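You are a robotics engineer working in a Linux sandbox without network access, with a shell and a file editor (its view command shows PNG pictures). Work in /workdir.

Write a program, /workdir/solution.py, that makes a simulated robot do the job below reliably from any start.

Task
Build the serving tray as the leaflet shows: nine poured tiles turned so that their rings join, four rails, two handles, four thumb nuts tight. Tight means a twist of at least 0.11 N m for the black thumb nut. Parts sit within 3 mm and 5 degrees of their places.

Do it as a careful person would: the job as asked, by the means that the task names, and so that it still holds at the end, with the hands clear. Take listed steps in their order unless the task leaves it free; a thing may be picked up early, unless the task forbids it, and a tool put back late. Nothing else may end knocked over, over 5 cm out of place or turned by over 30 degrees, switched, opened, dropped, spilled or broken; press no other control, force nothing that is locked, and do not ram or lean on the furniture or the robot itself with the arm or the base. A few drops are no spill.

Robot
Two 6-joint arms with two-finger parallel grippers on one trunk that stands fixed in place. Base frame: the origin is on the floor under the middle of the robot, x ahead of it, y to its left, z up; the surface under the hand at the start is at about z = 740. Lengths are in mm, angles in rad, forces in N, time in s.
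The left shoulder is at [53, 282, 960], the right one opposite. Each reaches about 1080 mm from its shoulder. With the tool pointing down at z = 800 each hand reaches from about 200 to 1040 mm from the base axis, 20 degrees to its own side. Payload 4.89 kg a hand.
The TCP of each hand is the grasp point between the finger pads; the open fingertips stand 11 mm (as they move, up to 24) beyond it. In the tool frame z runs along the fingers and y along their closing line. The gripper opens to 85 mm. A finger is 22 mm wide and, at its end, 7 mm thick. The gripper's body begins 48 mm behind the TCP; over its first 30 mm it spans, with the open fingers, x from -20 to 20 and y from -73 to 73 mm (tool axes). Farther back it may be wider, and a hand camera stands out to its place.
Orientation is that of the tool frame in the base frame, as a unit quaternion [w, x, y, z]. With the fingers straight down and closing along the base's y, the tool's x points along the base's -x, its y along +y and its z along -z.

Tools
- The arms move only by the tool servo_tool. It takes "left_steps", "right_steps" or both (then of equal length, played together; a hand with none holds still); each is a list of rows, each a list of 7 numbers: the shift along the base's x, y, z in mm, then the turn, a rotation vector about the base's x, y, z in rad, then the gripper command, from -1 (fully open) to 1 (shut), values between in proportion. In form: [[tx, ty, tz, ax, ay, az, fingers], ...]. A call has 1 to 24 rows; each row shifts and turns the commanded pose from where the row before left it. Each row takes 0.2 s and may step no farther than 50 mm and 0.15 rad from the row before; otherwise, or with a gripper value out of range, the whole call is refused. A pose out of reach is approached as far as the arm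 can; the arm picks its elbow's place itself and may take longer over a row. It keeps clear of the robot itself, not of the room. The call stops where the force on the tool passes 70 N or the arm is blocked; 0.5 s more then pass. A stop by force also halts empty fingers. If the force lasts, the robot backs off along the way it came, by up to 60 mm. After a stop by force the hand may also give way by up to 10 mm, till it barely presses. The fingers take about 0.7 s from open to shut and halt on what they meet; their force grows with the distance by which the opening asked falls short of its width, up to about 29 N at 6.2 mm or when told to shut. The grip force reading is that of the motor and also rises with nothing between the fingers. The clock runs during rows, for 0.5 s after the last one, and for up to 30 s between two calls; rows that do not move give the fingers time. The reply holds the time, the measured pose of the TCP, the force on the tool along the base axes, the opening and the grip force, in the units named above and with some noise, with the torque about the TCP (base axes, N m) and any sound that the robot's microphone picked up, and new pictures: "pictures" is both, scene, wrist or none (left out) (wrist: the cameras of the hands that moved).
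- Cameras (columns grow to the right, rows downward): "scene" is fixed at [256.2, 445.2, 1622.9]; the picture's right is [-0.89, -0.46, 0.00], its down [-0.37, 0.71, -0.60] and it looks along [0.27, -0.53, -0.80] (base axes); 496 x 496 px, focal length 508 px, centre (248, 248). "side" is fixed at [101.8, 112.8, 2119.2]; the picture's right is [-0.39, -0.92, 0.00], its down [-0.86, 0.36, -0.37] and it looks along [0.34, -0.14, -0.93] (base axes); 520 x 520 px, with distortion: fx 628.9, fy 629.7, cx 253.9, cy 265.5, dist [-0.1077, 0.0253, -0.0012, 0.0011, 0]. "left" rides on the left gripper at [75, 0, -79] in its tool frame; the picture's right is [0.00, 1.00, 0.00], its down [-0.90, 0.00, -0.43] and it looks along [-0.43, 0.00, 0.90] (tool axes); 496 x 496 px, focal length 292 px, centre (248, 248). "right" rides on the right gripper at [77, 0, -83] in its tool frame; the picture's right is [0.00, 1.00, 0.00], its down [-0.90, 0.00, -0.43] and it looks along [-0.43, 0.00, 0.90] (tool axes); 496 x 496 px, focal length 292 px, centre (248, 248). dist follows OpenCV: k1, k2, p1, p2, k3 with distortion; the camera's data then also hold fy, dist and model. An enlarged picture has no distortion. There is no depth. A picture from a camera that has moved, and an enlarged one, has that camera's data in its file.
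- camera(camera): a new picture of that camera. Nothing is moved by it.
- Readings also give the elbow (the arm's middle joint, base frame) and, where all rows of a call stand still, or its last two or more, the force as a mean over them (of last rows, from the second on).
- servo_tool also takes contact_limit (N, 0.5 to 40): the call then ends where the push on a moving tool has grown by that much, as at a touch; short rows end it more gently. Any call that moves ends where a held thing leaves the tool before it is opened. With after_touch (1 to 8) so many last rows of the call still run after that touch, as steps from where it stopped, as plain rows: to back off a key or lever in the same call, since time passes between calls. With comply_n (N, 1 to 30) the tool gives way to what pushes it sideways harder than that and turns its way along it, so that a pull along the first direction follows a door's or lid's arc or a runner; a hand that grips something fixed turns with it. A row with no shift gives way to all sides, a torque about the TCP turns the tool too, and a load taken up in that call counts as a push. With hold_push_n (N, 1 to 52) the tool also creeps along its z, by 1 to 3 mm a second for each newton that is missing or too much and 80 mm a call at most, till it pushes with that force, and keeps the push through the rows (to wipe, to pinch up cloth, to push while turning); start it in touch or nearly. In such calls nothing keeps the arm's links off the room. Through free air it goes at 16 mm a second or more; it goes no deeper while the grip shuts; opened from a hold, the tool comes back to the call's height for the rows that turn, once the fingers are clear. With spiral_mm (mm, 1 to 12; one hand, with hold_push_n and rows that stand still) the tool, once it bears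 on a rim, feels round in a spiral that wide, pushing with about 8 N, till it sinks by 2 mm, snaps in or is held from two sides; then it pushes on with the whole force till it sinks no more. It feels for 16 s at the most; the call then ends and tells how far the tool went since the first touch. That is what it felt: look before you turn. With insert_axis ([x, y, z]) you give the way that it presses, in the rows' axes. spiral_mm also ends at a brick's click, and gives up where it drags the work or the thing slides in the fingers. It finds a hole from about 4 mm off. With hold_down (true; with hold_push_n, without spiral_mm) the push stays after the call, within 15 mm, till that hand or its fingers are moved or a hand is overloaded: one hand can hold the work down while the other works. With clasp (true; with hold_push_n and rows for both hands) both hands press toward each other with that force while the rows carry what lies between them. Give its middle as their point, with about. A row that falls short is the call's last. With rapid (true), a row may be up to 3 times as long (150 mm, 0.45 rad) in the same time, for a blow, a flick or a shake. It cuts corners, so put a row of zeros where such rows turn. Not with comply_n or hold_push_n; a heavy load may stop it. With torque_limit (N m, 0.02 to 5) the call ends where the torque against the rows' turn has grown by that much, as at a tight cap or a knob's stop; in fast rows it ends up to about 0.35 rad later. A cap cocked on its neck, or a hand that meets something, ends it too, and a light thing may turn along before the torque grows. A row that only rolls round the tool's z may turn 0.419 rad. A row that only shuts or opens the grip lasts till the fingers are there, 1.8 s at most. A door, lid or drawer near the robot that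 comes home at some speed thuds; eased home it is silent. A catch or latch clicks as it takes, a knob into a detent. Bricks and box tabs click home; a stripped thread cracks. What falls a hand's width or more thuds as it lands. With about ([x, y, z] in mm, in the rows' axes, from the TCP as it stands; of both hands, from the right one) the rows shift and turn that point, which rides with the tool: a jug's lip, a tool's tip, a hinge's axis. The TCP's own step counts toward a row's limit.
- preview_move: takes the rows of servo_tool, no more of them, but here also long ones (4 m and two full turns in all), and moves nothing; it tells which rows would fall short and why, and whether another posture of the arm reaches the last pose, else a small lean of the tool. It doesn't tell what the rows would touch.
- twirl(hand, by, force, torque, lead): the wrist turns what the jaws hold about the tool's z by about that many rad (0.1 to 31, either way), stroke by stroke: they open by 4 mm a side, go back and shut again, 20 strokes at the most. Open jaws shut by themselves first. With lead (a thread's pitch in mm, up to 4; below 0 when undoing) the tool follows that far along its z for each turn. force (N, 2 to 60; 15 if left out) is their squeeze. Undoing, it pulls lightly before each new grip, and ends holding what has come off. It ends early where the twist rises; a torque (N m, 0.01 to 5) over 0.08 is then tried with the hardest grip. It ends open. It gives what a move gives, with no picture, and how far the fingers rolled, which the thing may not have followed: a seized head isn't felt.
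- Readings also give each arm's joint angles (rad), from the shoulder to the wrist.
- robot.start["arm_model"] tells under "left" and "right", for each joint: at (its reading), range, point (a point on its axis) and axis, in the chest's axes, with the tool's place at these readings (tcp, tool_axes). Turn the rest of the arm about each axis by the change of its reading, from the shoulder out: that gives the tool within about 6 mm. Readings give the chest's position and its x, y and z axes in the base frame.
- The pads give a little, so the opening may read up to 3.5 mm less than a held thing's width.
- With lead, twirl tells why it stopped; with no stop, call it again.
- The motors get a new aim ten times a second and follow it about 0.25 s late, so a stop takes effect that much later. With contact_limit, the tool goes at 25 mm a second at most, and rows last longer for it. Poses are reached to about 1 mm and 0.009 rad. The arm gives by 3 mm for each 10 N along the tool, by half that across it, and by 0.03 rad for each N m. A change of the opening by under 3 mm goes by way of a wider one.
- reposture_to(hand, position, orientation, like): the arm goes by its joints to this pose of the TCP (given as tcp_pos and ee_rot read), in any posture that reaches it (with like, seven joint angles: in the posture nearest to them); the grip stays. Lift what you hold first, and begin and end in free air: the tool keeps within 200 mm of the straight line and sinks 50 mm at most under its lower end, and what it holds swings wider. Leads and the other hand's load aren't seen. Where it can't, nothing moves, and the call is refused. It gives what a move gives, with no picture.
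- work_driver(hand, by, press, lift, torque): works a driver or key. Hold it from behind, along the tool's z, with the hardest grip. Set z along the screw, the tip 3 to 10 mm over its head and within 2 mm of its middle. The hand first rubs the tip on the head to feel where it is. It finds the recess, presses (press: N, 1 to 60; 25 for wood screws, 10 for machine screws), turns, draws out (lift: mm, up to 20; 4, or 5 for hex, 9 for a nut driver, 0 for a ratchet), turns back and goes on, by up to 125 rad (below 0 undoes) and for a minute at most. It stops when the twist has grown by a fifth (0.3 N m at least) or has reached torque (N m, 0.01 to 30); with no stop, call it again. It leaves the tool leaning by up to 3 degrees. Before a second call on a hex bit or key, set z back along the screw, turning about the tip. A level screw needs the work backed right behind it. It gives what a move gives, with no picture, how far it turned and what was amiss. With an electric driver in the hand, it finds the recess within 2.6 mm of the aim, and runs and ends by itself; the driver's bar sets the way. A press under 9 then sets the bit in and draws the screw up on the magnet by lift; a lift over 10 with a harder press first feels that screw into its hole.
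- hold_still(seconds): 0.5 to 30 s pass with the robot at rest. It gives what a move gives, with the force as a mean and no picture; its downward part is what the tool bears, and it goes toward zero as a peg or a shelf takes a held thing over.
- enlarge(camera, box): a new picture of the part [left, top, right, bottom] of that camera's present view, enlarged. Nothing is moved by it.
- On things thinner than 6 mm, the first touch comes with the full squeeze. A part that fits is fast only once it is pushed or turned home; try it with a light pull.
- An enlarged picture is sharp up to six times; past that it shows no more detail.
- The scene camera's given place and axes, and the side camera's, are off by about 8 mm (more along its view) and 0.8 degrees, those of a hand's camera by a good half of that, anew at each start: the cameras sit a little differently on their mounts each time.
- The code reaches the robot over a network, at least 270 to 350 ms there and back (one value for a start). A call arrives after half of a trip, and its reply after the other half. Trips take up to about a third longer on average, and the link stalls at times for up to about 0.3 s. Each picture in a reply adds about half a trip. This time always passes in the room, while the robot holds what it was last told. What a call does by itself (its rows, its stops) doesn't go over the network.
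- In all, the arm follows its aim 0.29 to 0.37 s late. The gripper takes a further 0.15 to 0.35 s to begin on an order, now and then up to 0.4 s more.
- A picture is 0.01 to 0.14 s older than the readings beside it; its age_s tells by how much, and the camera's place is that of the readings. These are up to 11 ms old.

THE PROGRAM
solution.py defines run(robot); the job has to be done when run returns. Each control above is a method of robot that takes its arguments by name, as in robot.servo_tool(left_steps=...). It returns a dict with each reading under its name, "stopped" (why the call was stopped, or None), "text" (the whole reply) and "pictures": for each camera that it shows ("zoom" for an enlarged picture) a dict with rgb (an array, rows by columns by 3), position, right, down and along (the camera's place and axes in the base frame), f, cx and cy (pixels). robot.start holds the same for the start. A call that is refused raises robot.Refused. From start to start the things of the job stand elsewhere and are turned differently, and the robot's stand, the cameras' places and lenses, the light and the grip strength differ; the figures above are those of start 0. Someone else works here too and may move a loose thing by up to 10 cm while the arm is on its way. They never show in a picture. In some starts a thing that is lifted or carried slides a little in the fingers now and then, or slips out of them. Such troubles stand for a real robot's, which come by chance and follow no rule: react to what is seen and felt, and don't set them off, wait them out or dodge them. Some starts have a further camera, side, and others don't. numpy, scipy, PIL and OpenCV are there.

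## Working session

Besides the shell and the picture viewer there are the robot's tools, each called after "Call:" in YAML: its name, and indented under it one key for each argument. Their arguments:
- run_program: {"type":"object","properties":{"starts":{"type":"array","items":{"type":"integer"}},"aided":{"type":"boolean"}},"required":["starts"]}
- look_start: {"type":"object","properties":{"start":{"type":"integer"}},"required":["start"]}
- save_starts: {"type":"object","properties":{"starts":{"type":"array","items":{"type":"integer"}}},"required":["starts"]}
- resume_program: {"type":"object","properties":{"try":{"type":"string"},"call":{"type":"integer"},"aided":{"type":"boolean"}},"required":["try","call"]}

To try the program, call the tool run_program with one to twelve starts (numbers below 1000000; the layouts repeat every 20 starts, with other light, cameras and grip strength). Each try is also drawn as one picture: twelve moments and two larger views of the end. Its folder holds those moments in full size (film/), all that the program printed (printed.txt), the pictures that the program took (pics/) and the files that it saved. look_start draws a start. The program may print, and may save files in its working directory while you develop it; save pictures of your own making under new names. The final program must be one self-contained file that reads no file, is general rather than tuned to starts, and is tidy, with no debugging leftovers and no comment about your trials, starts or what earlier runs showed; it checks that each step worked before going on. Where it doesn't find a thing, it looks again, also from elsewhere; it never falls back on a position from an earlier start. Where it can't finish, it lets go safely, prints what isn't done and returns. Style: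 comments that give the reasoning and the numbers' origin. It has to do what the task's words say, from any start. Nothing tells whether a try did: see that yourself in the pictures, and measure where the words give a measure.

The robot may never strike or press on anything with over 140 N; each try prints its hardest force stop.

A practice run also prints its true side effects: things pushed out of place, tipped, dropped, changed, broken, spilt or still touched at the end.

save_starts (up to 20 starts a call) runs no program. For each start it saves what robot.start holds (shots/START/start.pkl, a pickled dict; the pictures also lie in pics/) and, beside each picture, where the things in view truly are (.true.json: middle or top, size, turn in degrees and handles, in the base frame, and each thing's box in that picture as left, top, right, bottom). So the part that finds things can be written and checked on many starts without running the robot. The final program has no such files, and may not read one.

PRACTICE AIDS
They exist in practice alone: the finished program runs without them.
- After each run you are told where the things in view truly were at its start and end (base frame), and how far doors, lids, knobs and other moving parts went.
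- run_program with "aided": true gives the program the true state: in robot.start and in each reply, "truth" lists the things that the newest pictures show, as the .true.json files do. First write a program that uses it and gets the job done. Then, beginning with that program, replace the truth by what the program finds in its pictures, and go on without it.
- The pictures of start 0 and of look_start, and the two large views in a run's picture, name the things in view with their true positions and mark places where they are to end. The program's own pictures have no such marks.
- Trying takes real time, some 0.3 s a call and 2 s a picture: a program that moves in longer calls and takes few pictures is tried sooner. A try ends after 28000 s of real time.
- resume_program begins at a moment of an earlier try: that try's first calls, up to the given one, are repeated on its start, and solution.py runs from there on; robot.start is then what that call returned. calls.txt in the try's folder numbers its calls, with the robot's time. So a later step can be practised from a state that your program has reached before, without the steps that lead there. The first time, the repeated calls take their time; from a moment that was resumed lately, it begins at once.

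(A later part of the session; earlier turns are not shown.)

```bash
cd /workdir && sed -n 925,1280p my/sol.py
```

```text
AROUND = [pose(yaw=i * QUARTER) for i in range(4)]

# The leaflet's steps: each part and its place, seen from the middle of the base's upper face.
STEPS = ([(MIDDLE, pose())]
         + [(EDGE, R @ pose([PITCH, 0, 0])) for R in AROUND]
         + [(CORNER, R @ pose([PITCH, PITCH, 0])) for R in AROUND]
         + [(LOW_RAIL, pose([s * STUD, 0, 0], QUARTER)) for s in (1, -1)]
         + [(HIGH_RAIL, pose([0, s * STUD, 0])) for s in (-1, 1)]
         + [(HANDLE, pose([0, s * STUD, 18])) for s in (-1, 1)]
         + [(NUT, R @ pose([STUD, STUD, 21])) for R in AROUND])


def spread(kind, along, across, height, roll, pitch, yaw):
    """How far a part may be off; the turns are given as the way (mm) that its edges go."""
    return np.array([along, across, height, roll / kind.half[1], pitch / kind.half[0], yaw / kind.half[0]])


def alike(kind):
    return RAILS if kind in RAILS else (kind,)


def best_face(views, kind, starts, leeway, reach):
    """Fits the rims that such a part may show from above. Returns the best: (pose, share, sort, whether upturned)."""
    # Only a nut's top has a countersink round the bore, and only that way up does it take the thread.
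    faces = [(sort, sort.rim()) for sort in alike(kind)] + [(NUT, NUT_UNDERSIDE)] * (kind is NUT)
    fits = [(*fit_rim(views, T, rim, leeway, reach), sort, rim is NUT_UNDERSIDE) for sort, rim in faces for T in starts]
    if kind is NUT:
        # Any round hole or stud makes half of a nut's rim.
        fits = [fit for fit in fits if any(shares(v, evidence(v, NUT, []), NUT, fit[0])[0] > 0.5 for v in views)]
    return max(fits, key=lambda fit: fit[1], default=(None, 0.0, kind, False))


def box_gaps(points, T, half, height):
    """How far each point is beside, and how far above, a box that stands on T."""
    local = apply(inverse(T), points)
    return np.linalg.norm(np.maximum(np.abs(local[:, :2]) - half, 0), axis=1), local[:, 2] - height


class Workplace:
    """What is known of the table, the tray and the loose parts, and how the arms get about among them."""

    def __init__(self, robot):
        self.robot = robot
        self.arms = (Arm(robot, "left"), Arm(robot, "right"))
        self.base = self.table = self.active = None
        self.prepared = False
        self.tray, self.loose, self.todo = Tray(), [], list(STEPS)

    # ---- moving about

    @property
    def level(self):
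        """The height at which an empty hand travels: its fingertips are some 100 mm above the table."""
        return (TABLE if self.table is None else self.table.z) + 120

    def park(self, arm):
        arm.set_opening(85)
        self.travel(arm, pose([420, arm.side * 470, 960], axes=DOWN))

    def use(self, arm):
        """Only one arm is over the work at a time."""
        if self.active not in (None, arm):
            self.park(self.active)
        self.active = arm

    def known(self, *but):
        """All the parts whose poses are known."""
        placed = [Part(kind, self.base @ slot) for kind, slot in self.tray.done]
        return [part for part in (Part(self.tray, self.base), *placed, *self.loose) if part not in but]

    def obstacles(self, *but):
        """Boxes (pose, half sizes, height) for the loose parts and for the tray as far as it is built."""
        boxes = [(self.base @ R @ pose([STUD, STUD, 0]), (3, 3), STUD_TIP) for R in AROUND]
        for part in self.known(*but):
            boxes.append((part.T, part.kind.half, part.kind.height))
            boxes += [(part.T, (50, 5), HANDLE.tall)] * (part.kind is HANDLE)
        return boxes

    def route(self, arm, goal, level):
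        """Up to the level and across, round the front of the leaflets if they are in the way."""
        ends = [at_height(T, max(T[2, 3], level)) for T in (arm.aim, goal)]
        # A pose given twice makes the arm pause there; it would cut the corner otherwise.
        if self.table is None or self.table.foot is None:
            return [ends[0], *ends]
        points = arm.points()
        gaps = [self.table.gap_to_tall(apply(between(*ends, t), points)) for t in np.linspace(0, 1, 25)]
        if min(gaps) > min(15, gaps[0] - 1, gaps[-1] - 1):
            return [ends[0], *ends]
        return [ends[0], ends[0], *[pose([min(0, self.table.foot - 120 - T[0, 3]), 0, 0]) @ T for T in ends], ends[1]]

    def travel(self, arm, goal):
        """Moves the empty hand. A viewpoint need not be reached exactly, as the picture tells where it was taken."""
        arm.go(*self.route(arm, goal, self.level), goal, within=100)

    def is_safe(self, arm, T):
        return arm.reaches(T) and self.table.gap_to_tall(apply(T, hand_points(85))) > 15

    def face(self, point, distance, pitch=0.15, roll=0.0):
        """Brings a hand camera to face the point, leaning back from the leaflets as needed. Returns its arm or None."""
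        for arm in sorted(self.arms, key=lambda a: a is not self.active):
            for less in (0, 0.15, 0.3, 0.45, 0.6):
                T = arm.facing(point, distance, pitch=pitch - less, roll=roll)
                if self.is_safe(arm, T):
                    self.use(arm)
                    self.travel(arm, T)
                    return arm
        return None

    # ---- getting to know the place

    def find_base(self, arm, near):
        """Coarse pose of the base. A find counts only in the middle of the picture, where all of it shows."""
        for shift in ((0, 0), (70, 0), (-90, 0), (0, 150), (0, -150)):
            frame = pose([*shift, 0]) @ near
            for _ in range(3):
                self.travel(arm, arm.facing(frame[:3, 3], 380, pitch=0.1, row=-0.35))
                found = find_parts(arm.look_around(), frame, 300, [self.tray], 0.3)
                if not found:
                    break
                way, frame = np.linalg.norm((found[0].T - frame)[:2, 3]), found[0].T
                if way < 25 and found[0].score > 0.45:
                    return frame
        raise Trouble("the base is not to be found")

    def calibrate(self, arm):
        """Finds how the camera really sits on the hand, from nine views of the base's ribs, far and near."""
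        self.use(arm)
        base = pose([640, 0, TABLE + BOARD]) if self.base is None else self.base
        for attempt in range(3):
            if attempt or self.base is None:
                base = self.find_base(arm, base)
            views = []
            for yaw, pitch, roll, distance, column in (
                    (0, 0, 0, 260, -0.42), (-60, 25, 0, 230, 0), (0, 5, 20, 240, 0),
                    (0, 0, 0, 260, 0.42), (60, -15, 0, 250, 0), (30, 25, -15, 220, 0)):
                angles = np.radians([yaw * arm.side, pitch, roll * arm.side])
                self.travel(arm, arm.facing(base[:3, 3], distance, *angles, column=column * arm.side))
                views.append(arm.look(corners(base, 88, 88)))
                if len(views) == 1:
                    base = fit_ribs(views, base, (18, 8, 4), height=True)[0]
            base, mount, good = fit_ribs(views, base, (16, 8, 4), height=True, mount=arm.mount)
            if good < 8:
                continue
            for yaw in (1.2, 0, -1.2):
                arm.go(pose(base[:3, 3] + 65 * UP, yaw * arm.side, DOWN) @ pose([-25, 0, 0]))
                views.append(arm.look_around())
            base, mount, good = fit_ribs(views, base, (4, 4), height=True, mount=mount)
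            if good >= 6:
                self.base, arm.mount = base, mount
                return
        raise Trouble(f"the {arm.name} camera could not be calibrated")

    def sweep(self, arm, shift=0):
        """Yields views of this arm's half of the table from 390 mm above it, front to back, and their middles."""
        # The work is spread over 700 mm from the table's left edge, and the base stands near the middle of that.
        left = self.base[1, 3] + 370 if self.table.left is None else self.table.left
        y = left - (115 if arm.side > 0 else 585) - shift
        poses = {x: arm.over(np.array([x, y, self.table.z]), 390) for x in range(310 + shift, 950)}
        x, last = min(poses), max(x for x in poses if x < 500 or arm.reaches(poses[x]))
        while True:
            self.use(arm)
            arm.set_opening(85)
            self.travel(arm, poses[x])
            yield arm.look_around(), pose([x + 80, y, self.table.z])
            last = last if self.table.foot is None else min(last, int(self.table.foot) - 25)
            if x > last - 20:
                return
            x = min(x + 118, last)

    def prepare(self):
        """Calibrates both hand cameras, maps the table and takes stock of the parts."""
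        self.table, self.loose, found = None, [], []
        self.park(self.arms[1])
        for arm in self.arms:
            self.calibrate(arm)
            self.table = self.table or Table(self.base[2, 3] - BOARD)
            for i, (view, frame) in enumerate(self.sweep(arm)):
                if i == 0:
                    # Most of what lies in front of the base is bare table, whose tone is the camera's white.
                    front = plane_points(pose([-150, 0, -BOARD]) @ self.base, 100, 200, 4)
                    shift = np.nanmedian(view.sample(front, view.tones), axis=(0, 1))
                    arm.table_tone, view.tones = arm.table_tone + shift, view.tones - shift
                self.table.add(view)
                found += find_parts(view, frame, 350, least=0.62)
                if frame[0, 3] > 700:
                    self.table.find_foot()
        if self.table.foot is None:
            raise Trouble("the leaflet, which the arms must keep clear of, is not to be found")
        self.take_stock(found)
        self.prepared = True

    def take_stock(self, found):
        found = [p for p in without_doubles(found) if not self.tray.covers(apply(inverse(self.base), p.T[:3, 3]))]
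        self.table.claim(Part(self.tray, self.base))
        for part in found:
            if self.table.holds(part.T[:3, 3]) and self.lacks(part.kind):
                self.loose.append(part)
        self.table.claim(*self.loose)

    def lacks(self, kind):
        return sum(k in alike(kind) for k, _ in self.todo) > sum(p.kind in alike(kind) for p in self.loose)

    # ---- keeping track

    def look_at_base(self, tray):
        """Measures where the base is now, given what is on it: it slides easily. Returns the picture."""
        for _ in range(3):
            arm = self.face(self.base[:3, 3], 240)
            if arm is None:
                break
            view = arm.look(corners(self.base, 112, 112, 10))
            score, base = climb([view], tray, self.base, first=4.0, last=1.0)
            if score > 0.4 and np.linalg.norm((base - self.base)[:2, 3]) < 15:
                if len(tray.cells) < 9:
                    base, _, good = fit_ribs([view], base, (5, 4), tray.cells)
                    if good >= 3:
                        self.base = base
                        return view
                if tray.cells:
                    base, good = fit_rim([view], base, tray.rim(), spread(tray, 1, 1, 0.01, 0.01, 0.01, 1), 2.0)
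                    if good > 0.5:
                        self.base = base
                        return view
            self.base = self.find_base(arm, self.base)
        raise Trouble("the base cannot be measured")

    def look_at_studs(self, arm, slot, places):
        """Corrects the base's pose by the studs at these places along the slot, each seen from straight above."""
        pairs = []
        for place in places:
            tip = at_height(self.base @ slot @ pose([place, 0, 0]), self.base[2, 3] + STUD_TIP)
            poses = [arm.over(tip[:3, 3], 160, yaw) for yaw in (0, 0.8, -0.8, 1.6, -1.6, 2.4, -2.4)]
            self.travel(arm, next((T for T in poses if self.is_safe(arm, T)), poses[0]))
            seen, good = fit_rim([arm.look(corners(tip, 12, 12))], tip, STUD_RIM, np.r_[1, 1, [1e-4] * 4], 2.0)
            if good < 0.5:
                raise Trouble("a stud does not show where it should")
            pairs.append((tip[:3, 3], seen[:3, 3]))
        expected, seen = np.swapaxes(pairs, 0, 1)
        spin = np.subtract(*(np.arctan2(*(p[-1] - p[0])[1::-1]) for p in (seen, expected)))
        self.base = pose(seen.mean(0), spin) @ pose(-expected.mean(0)) @ self.base

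    def examine(self, part):
        """Measures a part that may lie anyhow, from three sides. Returns whether it is there."""
        kind, guess, views = part.kind, part.T, []
        frame = pose(part.grip_line()[:3, 3], np.arctan2(guess[1, 0], guess[0, 0]))
        for pitch, roll in ((0.15, -0.3), (0.15, 0.3), (-0.25, 0.0)):
            arm = self.face(frame[:3, 3], 270 if kind.long else 200, pitch, roll)
            views += [arm.look_around(corners(frame, *(kind.half + 30)))] if arm else []
        views = [view for view in views if not self.table.hides(view.eye, frame[None, :3, 3])[0]] or views
        if not views:
            return False
        if kind.cell:
            score, part.T = climb(views, kind, part.T, range(6), 6.0)
            shows = score > 0.4
        else:
            signs = [evidence(view, kind, self.known(part)) for view in views]
            if kind is NUT:
                # Other people's black things would draw the outline onto themselves.
                signs = [image * ~self.table.covered(view) for view, image in zip(views, signs)]
            part.T = fit_body(views, signs, kind, part.T)
            pro, contra, spill = np.mean([shares(view, image, kind, part.T) for view, image in zip(views, signs)], 0)
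            # A nut's knurled flank is lighter than its faces.
            shows = pro > max(0.1, 1.5 * contra, 1.5 * spill) and contra < (0.4 if kind is NUT else 0.25)
            if part.T[2, 2] < 0 and kind is not HANDLE:
                part.flip()
            if kind is NUT:
                part.T = part.T @ pose(yaw=np.arctan2(-part.T[2, 0], part.T[2, 1]))
        # An outline tells little about the tilt of a nut, or of a rail seen against wood: they are also tried upright.
        starts = [part.T] * bool(shows and (kind.cell or tilt_of(part.T) < 0.5))
        if kind in (NUT, *RAILS):
            upright = pose(part.grip_line()[:3, 3]) if kind is NUT else part.grip_line()
            starts += [guess] + [upright @ pose(-UP * kind.height / 2)] * bool(shows)
        T, good, sort, part.upturned = best_face(views, kind, starts, spread(kind, 2, 2, 2, 1.5, 2, 2), 4.0)
        rim_shows = good > (0.8 if kind in RAILS else 0.5 if kind is NUT else 0.6)
        if rim_shows:
            part.T, part.kind = T, sort
        # Nothing lies inside the tray or the table: such a find is an edge of something else.
        inside = plane_points(part.T @ pose(kind.tall / 2 * UP), *([0.8, 0.4] * kind.half), 4).reshape(-1, 3)
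        gaps = [box_gaps(inside, p.T, p.kind.half, p.kind.height) for p in self.known(*self.loose)]
        sunk = inside[:, 2].min() < self.table.z or any(((b == 0) & (a < 0)).mean() > 0.2 for b, a in gaps)
        middle = inside.mean(0, keepdims=True)
        self.rest_on_table(part)
        if sunk or middle[0, 2] > self.table.z + 80:
            return False
        # Other people's things may have a part's colour and size, but not its rim.
        return self.table.holds(middle)[0] if rim_shows else shows and not kind.cell and self.table.is_open(middle)[0]

    def rest_on_table(self, part):
        """If the part lies on the table but for the error of measuring, makes that exact."""
        kind, T = part.kind, part.T
        roll = roll_of(T)
        side = np.sign(roll) * TOPPLED if kind is HANDLE and abs(roll) > 1 else roll - wrap(roll, QUARTER)
        middle = pose(UP * kind.tall / 2)
        flat = pose((T @ middle)[:3, 3], np.arctan2(T[1, 0], T[0, 0])) @ rolled(side) @ inverse(middle)
        flat = raised(flat, self.table.z - kind.lowest(flat))
        # The outline of a rail or nut tells the height of its middle line well, but not its roll.
        half = kind.half * [1, bool(kind.cell or kind is HANDLE)]
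        if np.abs(corners(T @ middle, *half) - corners(flat @ middle, *half))[:, 2].max() < 3.5:
            part.T = flat

    def is_on_table(self, part):
        return abs(part.kind.lowest(part.T) - self.table.z) + abs(part.T[2, 0]) < 1e-6

    def is_stray(self, part):
        """Whether the part lies on something, or has fallen over."""
        return not self.is_on_table(part) or tilt_of(part.T) > 1e-3

    def views_round(self, point):
        """Yields views of the table and their middles: first round the point, then all over."""
        for shift in (0, 90, -110):
            frame = pose([min(point[0] + shift, self.table.foot), point[1], self.table.z])
            arm = self.face(frame[:3, 3], 350)
            if arm:
                yield arm.look_around(), frame
        for arm in sorted(self.arms, key=lambda a: -a.side * point[1]):
            yield from self.sweep(arm, 55)

    def suspects(self, view, frame, kind):
        """Yields lists of what may be missing parts: clear finds of any kind, then less clear ones of this kind."""
        def share(part):
            return shares(view, evidence(view, part.kind, self.known()), part.kind, part.T)[0]

        yield [p for p in find_parts(view, frame, 300) if self.lacks(p.kind) and (p.kind.cell or share(p) > 0.3)]
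        # A rail that has dropped onto its studs hardly shows against the base, nor a tile that glares in its cell.
        places = [Part(sort, self.base @ slot) for sort, slot in self.todo if sort is kind]
        if kind.cell:
            # On the tray a tile has no table round it. Pieces of other tiles resemble it, but less than themselves.
            tiles = [Part(p.kind, p.T, likeness(view, p.kind, p.T, 0.0)[0]) for p in self.known() if p.kind.cell]
            yield without_doubles(tiles + find_parts(view, raised(frame, BOARD), 300, [kind], 0.6, 0.0))
            yield [p for p in places if shares(view, evidence(view, LOW_RAIL, []), kind, p.T)[1] > 0.5]
            yield without_doubles(tiles + find_parts(view, frame, 300, [kind], 0.4))
        else:
            yield find_patches(view, evidence(view, kind, self.known()), kind, frame, 300, self.table.is_open)
            yield places if kind in RAILS else []

    def search(self, kind, point):
        """Looks for a part that has been moved or has fallen, beginning round the point."""
        tried = []

        def is_new(part, *more):
            return self.table.holds(part.T[:3, 3]) and not any(part.is_same(other) for other in (*self.known(), *more))

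        for view, frame in self.views_round(point):
            self.loose = [p for p in self.loose if not is_gone(view, p)]
            for group in self.suspects(view, frame, kind):
                for part in itertools.islice((p for p in group if is_new(p, *tried)), 3):
                    tried.append(Part(part.kind, part.T))
                    if self.examine(part) and is_new(part):
                        self.loose.append(part)
                        self.table.claim(*[part] * (not self.is_stray(part)))
                    if not self.lacks(kind):
                        return
        raise Trouble(f"no {kind.name} is to be found")
```

```bash
cd /workdir && sed -n 1280,1600p my/sol.py
```

```text
# ---------------------------------------------------------------- the job

# The hand works upright. It leans about its closing line only to get at a part in a corner or under an overhang.
# That dips one corner of the 22 mm wide fingertips, so they are shifted to bring it near the part's middle.
UPRIGHT = [(0, 0)]
STANCES = UPRIGHT + [(sign * lean, -sign * shift)
                     for lean, shift in ((0.25, 8), (0.5, 8), (0.5, 2), (0.75, 8)) for sign in (1, -1)]
# From this far back along the fingers, their tips are above a handle's bar and do not hide a part from the camera.
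STANDOFF = 36


def tool_over(height, angle, opening, lean=0, shift=0):
    """The tool's pose in a part's axes, with the fingertips' lowest corner at that height."""
    return (pose([0, 0, height + (11 - abs(shift)) * np.sin(abs(lean))], angle, turn([0, lean, 0]))
            @ pose([shift, 0, tip_length(opening)], axes=DOWN))


class Grasp:
    """A way to take a part: the tool's pose in the part's axes, and the opening with which it comes down."""

    def __init__(self, kind, angle, tips, play, lean=0, shift=0):
        self.T = tool_over(tips, angle, kind.width, lean, shift)
        self.angle, self.tips = angle, tips
        self.opening = kind.width + 2 * play + 4 * (kind is HANDLE)


class Job(Workplace):

    def __init__(self, robot):
        super().__init__(robot)
        self.setbacks, self.chance = 0, np.random.default_rng(0)

    # ---- planning

    def luck(self):
        """After setbacks some chance comes into the costs, so that the same try is not made over and over."""
        return self.chance.uniform(0, 2 * self.setbacks)

    def room(self, T, opening, but=None):
        """Room (mm) round the hand at that pose and on its way there. Room below counts fourfold, as it is felt."""
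        points = np.concatenate([apply(T, hand_points(opening) - back * UP) for back in (0, 12, 24, STANDOFF)])
        gaps = [box_gaps(points, *box) for box in self.obstacles(but)]
        return min(self.table.gap_to_tall(points) - 9, self.table.gaps_to_clutter(points).min(),
                   *(np.maximum(beside, 4 * above - 3).min() for beside, above in gaps))

    def grasps(self, arm, part, stances=UPRIGHT):
        """The best feasible grasp, with its cost, for each heading from which the part can be taken."""
        kind, rim = part.kind, apply(part.T, part.kind.rim()[0])
        count = 12 * min(len(stances), 3) if kind is NUT else 2 if kind.long else 4
        for angle in np.arange(count) * 2 * np.pi / count:
            options = []
            for tips, play, (lean, shift) in itertools.product(kind.tips, (6, 3), stances):
                grasp = Grasp(kind, angle, tips, play, lean, shift)
                T = part.T @ grasp.T
                if not (arm.reaches(T) and arm.reaches(raised(T, 60))):
                    continue
                room = self.room(T, grasp.opening, part)
                if room < 0.5 or apply(T, hand_points(kind.width))[:, 2].min() < self.table.z + 1.5:
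                    continue
                hidden = self.table.hides(apply(T, arm.camera[:3, 3] - STANDOFF * UP), rim).mean()
                if hidden < 0.15:
                    cost = 12 / min(room, play, 6) + (tips - kind.tips[0]) / 2 + 15 / min(room + 3, 15)
                    cost += sum(1 + 6 * np.cos(angle - g.angle) ** 2 + 3 * (tips == g.tips) for g in part.tried)
                    options.append((cost + abs(yaw_of(T)) + 10 * abs(lean) + 20 * hidden + self.luck(), grasp))
            if options:
                yield min(options, key=lambda option: option[0])

    def can_put(self, arm, T, opening):
        return (arm.reaches(T) and arm.reaches(raised(T, 50))
                and self.table.gap_to_tall(apply(T, hand_points(opening))) > 8)

    def under_fingers(self, T):
        """The height of what the fingertips come down on, for the tool at T in the base's axes."""
        cells = [tuple(np.round(apply(T, [0, side * PITCH, 0])[:2] / PITCH).astype(int)) for side in (-1, 1)]
        return EDGE.height if any(cell in self.tray.cells for cell in cells) else RIB

    def places(self, kind):
        """The open steps for that kind of part, each with all the poses in which the part may sit there."""
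        count = 12 if kind is NUT else kind.turns
        return [(step, step[1] @ pose(yaw=i * 2 * np.pi / count))
                for step in self.todo if step[0] is kind for i in range(count)]

    def ways_in(self, arm, kind, grasp):
        """The places that the arm can fill with that grasp: (cost, step, the part's pose there)."""
        for step, slot in self.places(kind):
            T = self.base @ slot @ grasp.T
            if self.can_put(arm, T, grasp.opening):
                # A stroke on a nut is half a turn: begun at 90 degrees, it keeps the camera off the leaflet.
                cost = 3 * abs(yaw_of(T) - QUARTER) if kind is NUT else abs(yaw_of(T))
                yield cost + (self.under_fingers(slot @ grasp.T) / 2 if kind.cell else 0), step, slot

    def plan(self, kind, parts):
        """The best (arm, part, grasp, step, slot) that takes one of the parts to a place, or None."""
        plans = []
        for arm, part in itertools.product(self.arms, parts):
            for cost, grasp in self.grasps(arm, part):
                cost += (arm is not self.active) + 20 * (part.kind is not kind)
                for more, step, slot in self.ways_in(arm, kind, grasp):
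                    way = np.linalg.norm((self.base @ slot - part.T)[:2, 3]) / 300
                    plans.append((cost + more + way, arm, part, grasp, step, slot))
        return min(plans, key=lambda plan: plan[0])[1:] if plans else None

    def spots(self, arm, part, tool):
        """Free places on the table, nearest first, for the part with the tool at that pose in the place's axes."""
        kind, boxes = part.kind, self.obstacles(part)
        places = plane_points(pose([*part.T[:2, 3], self.table.z]), 600, 600, 30).reshape(-1, 3)
        outline = plane_points(np.eye(4), *kind.half, 10).reshape(-1, 3)
        # A hand that lies far over needs room to draw back, too.
        margin = 3 + 30 * abs(tool[2, 1])
        for place in places[np.argsort(np.linalg.norm(places - part.T[:3, 3], axis=1))]:
            if self.table.is_free(place[None], 30):
                for spin in (0, 1, -1, 2, -2, 3, -3, 4):
                    T = pose(place, np.arctan2(part.T[1, 0], part.T[0, 0]) + spin * np.pi / 4)
                    points = apply(T, outline)
                    if (self.table.is_free(points, 30) and self.can_put(arm, T @ tool, kind.width + 12)
                            and all(box_gaps(points, *box)[0].min() > 19 + margin for box in boxes)
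                            and self.room(T @ tool, kind.width + 12, part) > margin):
                        yield T

    def make_way(self, kind, wanted):
        """Moves a wanted part to where it can be taken to its place, or else moves a neighbour that hems it in."""
        def distance(part):
            points = plane_points(part.T, *part.kind.half, 5).reshape(-1, 3)
            return min(box_gaps(points, p.T, p.kind.half, 0)[0].min() for p in wanted)

        for part in wanted + sorted((p for p in self.loose if p not in wanted and distance(p) < 20), key=distance):
            options = [(cost, arm, grasp) for arm in self.arms for cost, grasp in self.grasps(arm, part, STANCES)]
            for _, arm, grasp in sorted(options, key=lambda option: option[0]):
                self.loose.remove(part)
                spot = next((T for T in itertools.islice(self.spots(arm, part, grasp.T), 0, 600, 7)
                             if part not in wanted or self.plan(kind, [Part(kind, T)])), None)
                self.loose.append(part)
                if spot is not None:
                    self.use(arm)
                    self.pick(arm, part, grasp, alike(part.kind))
                    return self.put_down(arm, spot)
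        self.drag(wanted[self.chance.integers(len(wanted))])

    # ---- taking, carrying and putting down

    def close_on(self, arm, tool, kind, short=2.5):
        """Goes down along the fingers to that pose, gently, and shuts them unless they stay too far short of it."""
        if not arm.move(tool, step=5, contact_limit=4) and (inverse(tool) @ arm.T)[2, 3] < -short:
            raise Trouble(f"the fingers met something beside the {kind.name}")
        arm.grip(0)

    def pick(self, arm, part, grasp, sorts):
        """Takes the part, after a close look from just above it, if it is of one of these sorts."""
        kind = part.kind
        part.tried.append(grasp)
        arm.set_opening(grasp.opening)
        clear = max(kind.tall - grasp.tips, 0) + 6
        self.travel(arm, part.T @ grasp.T @ pose(-STANDOFF * UP))
        view = arm.look(corners(part.T, *(kind.half + 12), kind.height))
        starts = [part.T @ pose([shift, 0, 0]) for shift in ((0, -8, 8) if kind.long else (0,))]
        T, good, sort, part.upturned = best_face([view], kind, starts, spread(kind, 2.5, 2.5, 0.01, 0.01, 0.01, 1.7), 6)
        # Two thirds of a long part's rim are its sides, which fit however far it has slid along them.
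        if good < (0.8 if kind.long else 0.6 if kind.cell else 0.5) or (kind.cell and not is_turned_so(view, kind, T)):
            self.loose.remove(part)
            raise Lost(part, f"the {kind.name} is not where it was")
        part.kind, part.T, part.sure = sort, T, True
        self.rest_on_table(part)
        if sort not in sorts:
            raise Trouble(f"on a close look the {kind.name} is the other sort")
        tool = T @ grasp.T
        arm.go(tool @ pose([0, 0, -clear]), rest=2)
        if grasp.opening < kind.width + 10 or self.room(tool, grasp.opening, part) < 2.5:
            arm.settle(tool @ pose([0, 0, -clear]), corners(np.eye(4), 11, kind.width / 2), 0.6)
        self.close_on(arm, tool, kind, 2.5 + kind.tips[-1] - grasp.tips)
        if abs(arm.width - kind.width) > 3:
            raise Trouble(f"the fingers did not shut on the {kind.name} squarely")
        self.loose.remove(part)
        # The fingers centre the part and square it up; only along them it stays where it was.
        x, _, z = apply(inverse(arm.T), T[:3, 3])
        arm.load, arm.held = part, pose([x, 0, z], axes=inverse(grasp.T)[:3, :3])

    def back_out(self, arm):
        """If something overhangs the hand or its load, rises on a slant that leads away from it."""
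        def gap(way):
            return min(self.table.gaps_to_clutter(points + t * way).min() for t in (0.2, 0.4, 0.6, 0.8, 1))

        points, straight = apply(arm.T, arm.points()), 50 * UP
        if self.prepared and gap(straight) < 2:
            way = max([straight, *(straight + 35 * CIRCLE[::2])], key=gap)
            arm.go(pose(way) @ arm.aim, step=8, rest=1)

    def carry(self, arm, goal):
        """Carries the load gently to that pose of the tool, 15 mm above whatever lies along its way."""
        self.back_out(arm)
        points, path = arm.points(), self.route(arm, goal, self.table.z + 60)
        swept = np.concatenate([apply(at_height(between(a, b, t), self.table.z), points)
                                for a, b in zip(path, path[1:]) for t in np.linspace(0, 1, 40)])
        swept = swept[swept[:, 2] < self.table.z + 80]
        floor = self.table.z + np.where(self.table.beside_clutter(swept) < 15, Table.CLUTTER, 20)
        for T, half, height in self.obstacles():
            near = box_gaps(swept, T, half, height)[0] < 15
            floor[near] = np.maximum(floor[near], corners(T, *half, height)[:, 2].max())
        level = self.table.z + (floor + 15 - swept[:, 2]).max()
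        arm.go(*[at_height(T, max(T[2, 3], level)) for T in path], goal, step=25)

    def check_grip(self, arm):
        if arm.is_empty():
            raise Trouble(f"the {arm.load.kind.name} is no longer in the fingers")

    def check_hold(self, arm):
        """Measures how the load sits in the fingers. It counts as having slid only if that fits clearly better."""
        self.check_grip(arm)
        kind, T = arm.load.kind, arm.T @ arm.held
        view = arm.look(corners(T, *(kind.half + 10), kind.height))
        pivot = arm.T @ pose([0, 0, tip_length(kind.width) - 4])
        roll = 0.3 if kind is HANDLE else 0.03
        stayed = fit_rim([view], T, kind.rim(), spread(kind, 0.6, 0.4, 0.4, roll, 0.3, 0.1), 2.0, pivot)
        slid = fit_rim([view], T, kind.rim(), spread(kind, 3, 0.4, 2.5, roll, 3, 0.1), 7.0, pivot)
        T, good = slid if slid[1] > stayed[1] + 0.1 else stayed
        if good < 0.5:
            raise Trouble(f"the {kind.name} sits askew in the fingers")
        arm.held = inverse(arm.T) @ T

    def let_go(self, arm):
        arm.grip(min(arm.width + 8, 85))
        arm.load = None

    def put_down(self, arm, spot=None):
        """Puts the load on a free place. If it is held askew, the hand rolls it upright as far as it can."""
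        part, kind = arm.load, arm.load.kind
        roll = np.arctan2(-arm.held[2, 1], -arm.held[2, 2]) * (abs(arm.held[1, 0]) < 0.1)
        # The hand's body meets the table when it lies over by more than 70 degrees with a handle, 57 with the
        # rest. That tips them past their balance. A part held deep in the fingers would stay on the lower one.
        shallow = apply(arm.held, UP * kind.height / 2)[2] > tip_length(arm.width) + 1
        most = 1.22 if kind is HANDLE else 1.0 * shallow
        resting = rolled(roll - np.clip(roll, -most, most) * (abs(roll) > 0.6 or kind.long), kind.tall / 2)
        resting = raised(resting, -kind.lowest(resting))
        tool = resting @ inverse(arm.held)
        for spot in [spot] if spot is not None else itertools.islice(self.spots(arm, part, tool), 0, 60, 20):
            goal = spot @ tool
            leaning = abs(tool[2, 1]) > 0.3
            above = raised(goal, 45 if leaning else 18)
            self.carry(arm, pose(above[:3, 3], yaw_of(goal), DOWN) if leaning else above)
            arm.go(above, step=25)
            arm.move(raised(goal, -3), step=4, contact_limit=3)
            self.check_grip(arm)
            if arm.T[2, 3] < goal[2, 3] + 12:
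                break
        else:
            raise Trouble(f"there is no room to put the {kind.name} down")
        if abs(roll) < 0.1:
            self.let_go(arm)
            part.T = spot
            self.loose.append(part)
            return
        # The hand rises as it opens, so that its lower finger stays off the table. From a handle it draws back
        # level, so as not to lift the bar; the rest bear on the lower finger, which slides out along itself.
        play = 3 if kind is HANDLE else 2
        arm.set_opening(arm.width + 2 * play)
        arm.load = None
        arm.go(raised(arm.aim, play * abs(tool[2, 1])), rest=4)
        back = pose(-30 * goal[:3, 2] * [1, 1, kind is not HANDLE]) @ arm.aim
        arm.go(back, step=5, rest=0)
        arm.go(raised(back, 70), pose(back[:3, 3] + 90 * UP, yaw_of(back), DOWN))
        raise Lost(Part(kind, spot), f"the {kind.name} has been laid down anew")

    # ---- parts that lie badly

    def set_right(self, part):
        """Takes a part that has fallen over or lies on something by its middle line, and lays it on the table."""
        part.sure = False
        if part.kind in RAILS and not self.is_on_table(part):
            # Against the tray's wood it is not sure which side is up. That shows once it lies on the table.
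            part.T = part.T @ rolled(wrap(roll_of(part.T), QUARTER) - roll_of(part.T), part.kind.height / 2)
        elif part.kind in RAILS and sum(p.kind is part.kind for p in self.loose) > len(self.places(part.kind)) / 2:
            part.flip()
        kind, line, roll = part.kind, part.grip_line(), roll_of(part.T)
        width = 10 if kind is HANDLE else 20 if kind.long else kind.height
        # The pads lie against flat faces; the handle's round bar is taken from straight above.
        lean = 0 if kind is HANDLE else np.clip(wrap(roll, QUARTER), -0.35, 0.35)
        depths = (4,) if kind is HANDLE else (-6,) if kind is NUT else (-5,) if self.is_on_table(part) else (3, -1)
        options = []
        for arm, along, depth, play, angle in itertools.product(
                self.arms, np.array([0, 1, -1, 2, -2]) * (11 if kind is HANDLE else 25 * kind.long),
                depths, (8, 5), (0, np.pi)):
            T = line @ rolled(lean) @ pose([along, 0, 0]) @ tool_over(-depth, angle, width)
            if arm.reaches(T) and self.table.gap_to_tall(apply(T, hand_points(width + 2 * play))) > 8:
                cost = abs(along) / 20 + abs(yaw_of(T)) - min(self.room(T, width + 2 * play, part), 6)
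                cost += (arm is not self.active) + self.luck() - (depth + play) / 3
                options.append((cost, arm, T, width + 2 * play))
        if not options or (self.setbacks > 4 and self.chance.uniform() < 0.3):
            return self.drag(part)
        _, arm, tool, opening = min(options, key=lambda option: option[0])
        self.use(arm)
        arm.set_opening(opening)
        self.loose.remove(part)
        self.travel(arm, tool @ pose(-STANDOFF * UP))
        self.close_on(arm, tool, kind)
        if arm.is_empty():
            raise Lost(part, f"the fingers missed the {kind.name}")
        square = line @ rolled(roll if kind is HANDLE else roll - wrap(roll, QUARTER) + lean) @ rolled(-roll)
        arm.load, arm.held = part, inverse(arm.T) @ square @ inverse(line) @ part.T
        # The lower end is raised first: if it is over a stud, it binds as long as the part is tilted.
        level = pose(arm.T[:3, 3] + UP * (3 + 120 * abs(arm.T[2, 0])), yaw_of(arm.T), DOWN)
        if not arm.move(level, raised(level, 30), step=4, contact_limit=5) and not arm.is_empty():
            arm.move(tool, step=4, contact_limit=5)
            self.let_go(arm)
            raise Lost(part, f"the {kind.name} is caught on something")
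        self.check_grip(arm)
        self.put_down(arm)

    def turn_over(self, arm):
        """Turns the nut in the fingers the right way up, in two strokes: onto its rim, and on past its balance."""
        def tool(height, lean):
            return pose(UP * height, axes=turn([0, lean, 0])) @ pose(UP * tip_length(NUT.width), axes=DOWN)

        # About its closing line the hand can lean 1.15 rad with the camera uppermost. The other way, at 0.38 rad,
        # a corner of the fingertips comes within 2 mm of the table while their middle is at that of the nut.
        part, back = arm.load, -0.38
        spot = next((T for T in self.spots(arm, part, tool(12, 1.15))
                     if all(self.can_put(arm, T @ tool(6, lean), 36) and self.room(T @ tool(6, lean), 36) > 3
                            for lean in (back, 0, 0.6))), None)
        if spot is None:
            raise Trouble("there is no room to turn the thumb nut over")
        arm.held = pose(arm.held[:3, 3], axes=DOWN)
```

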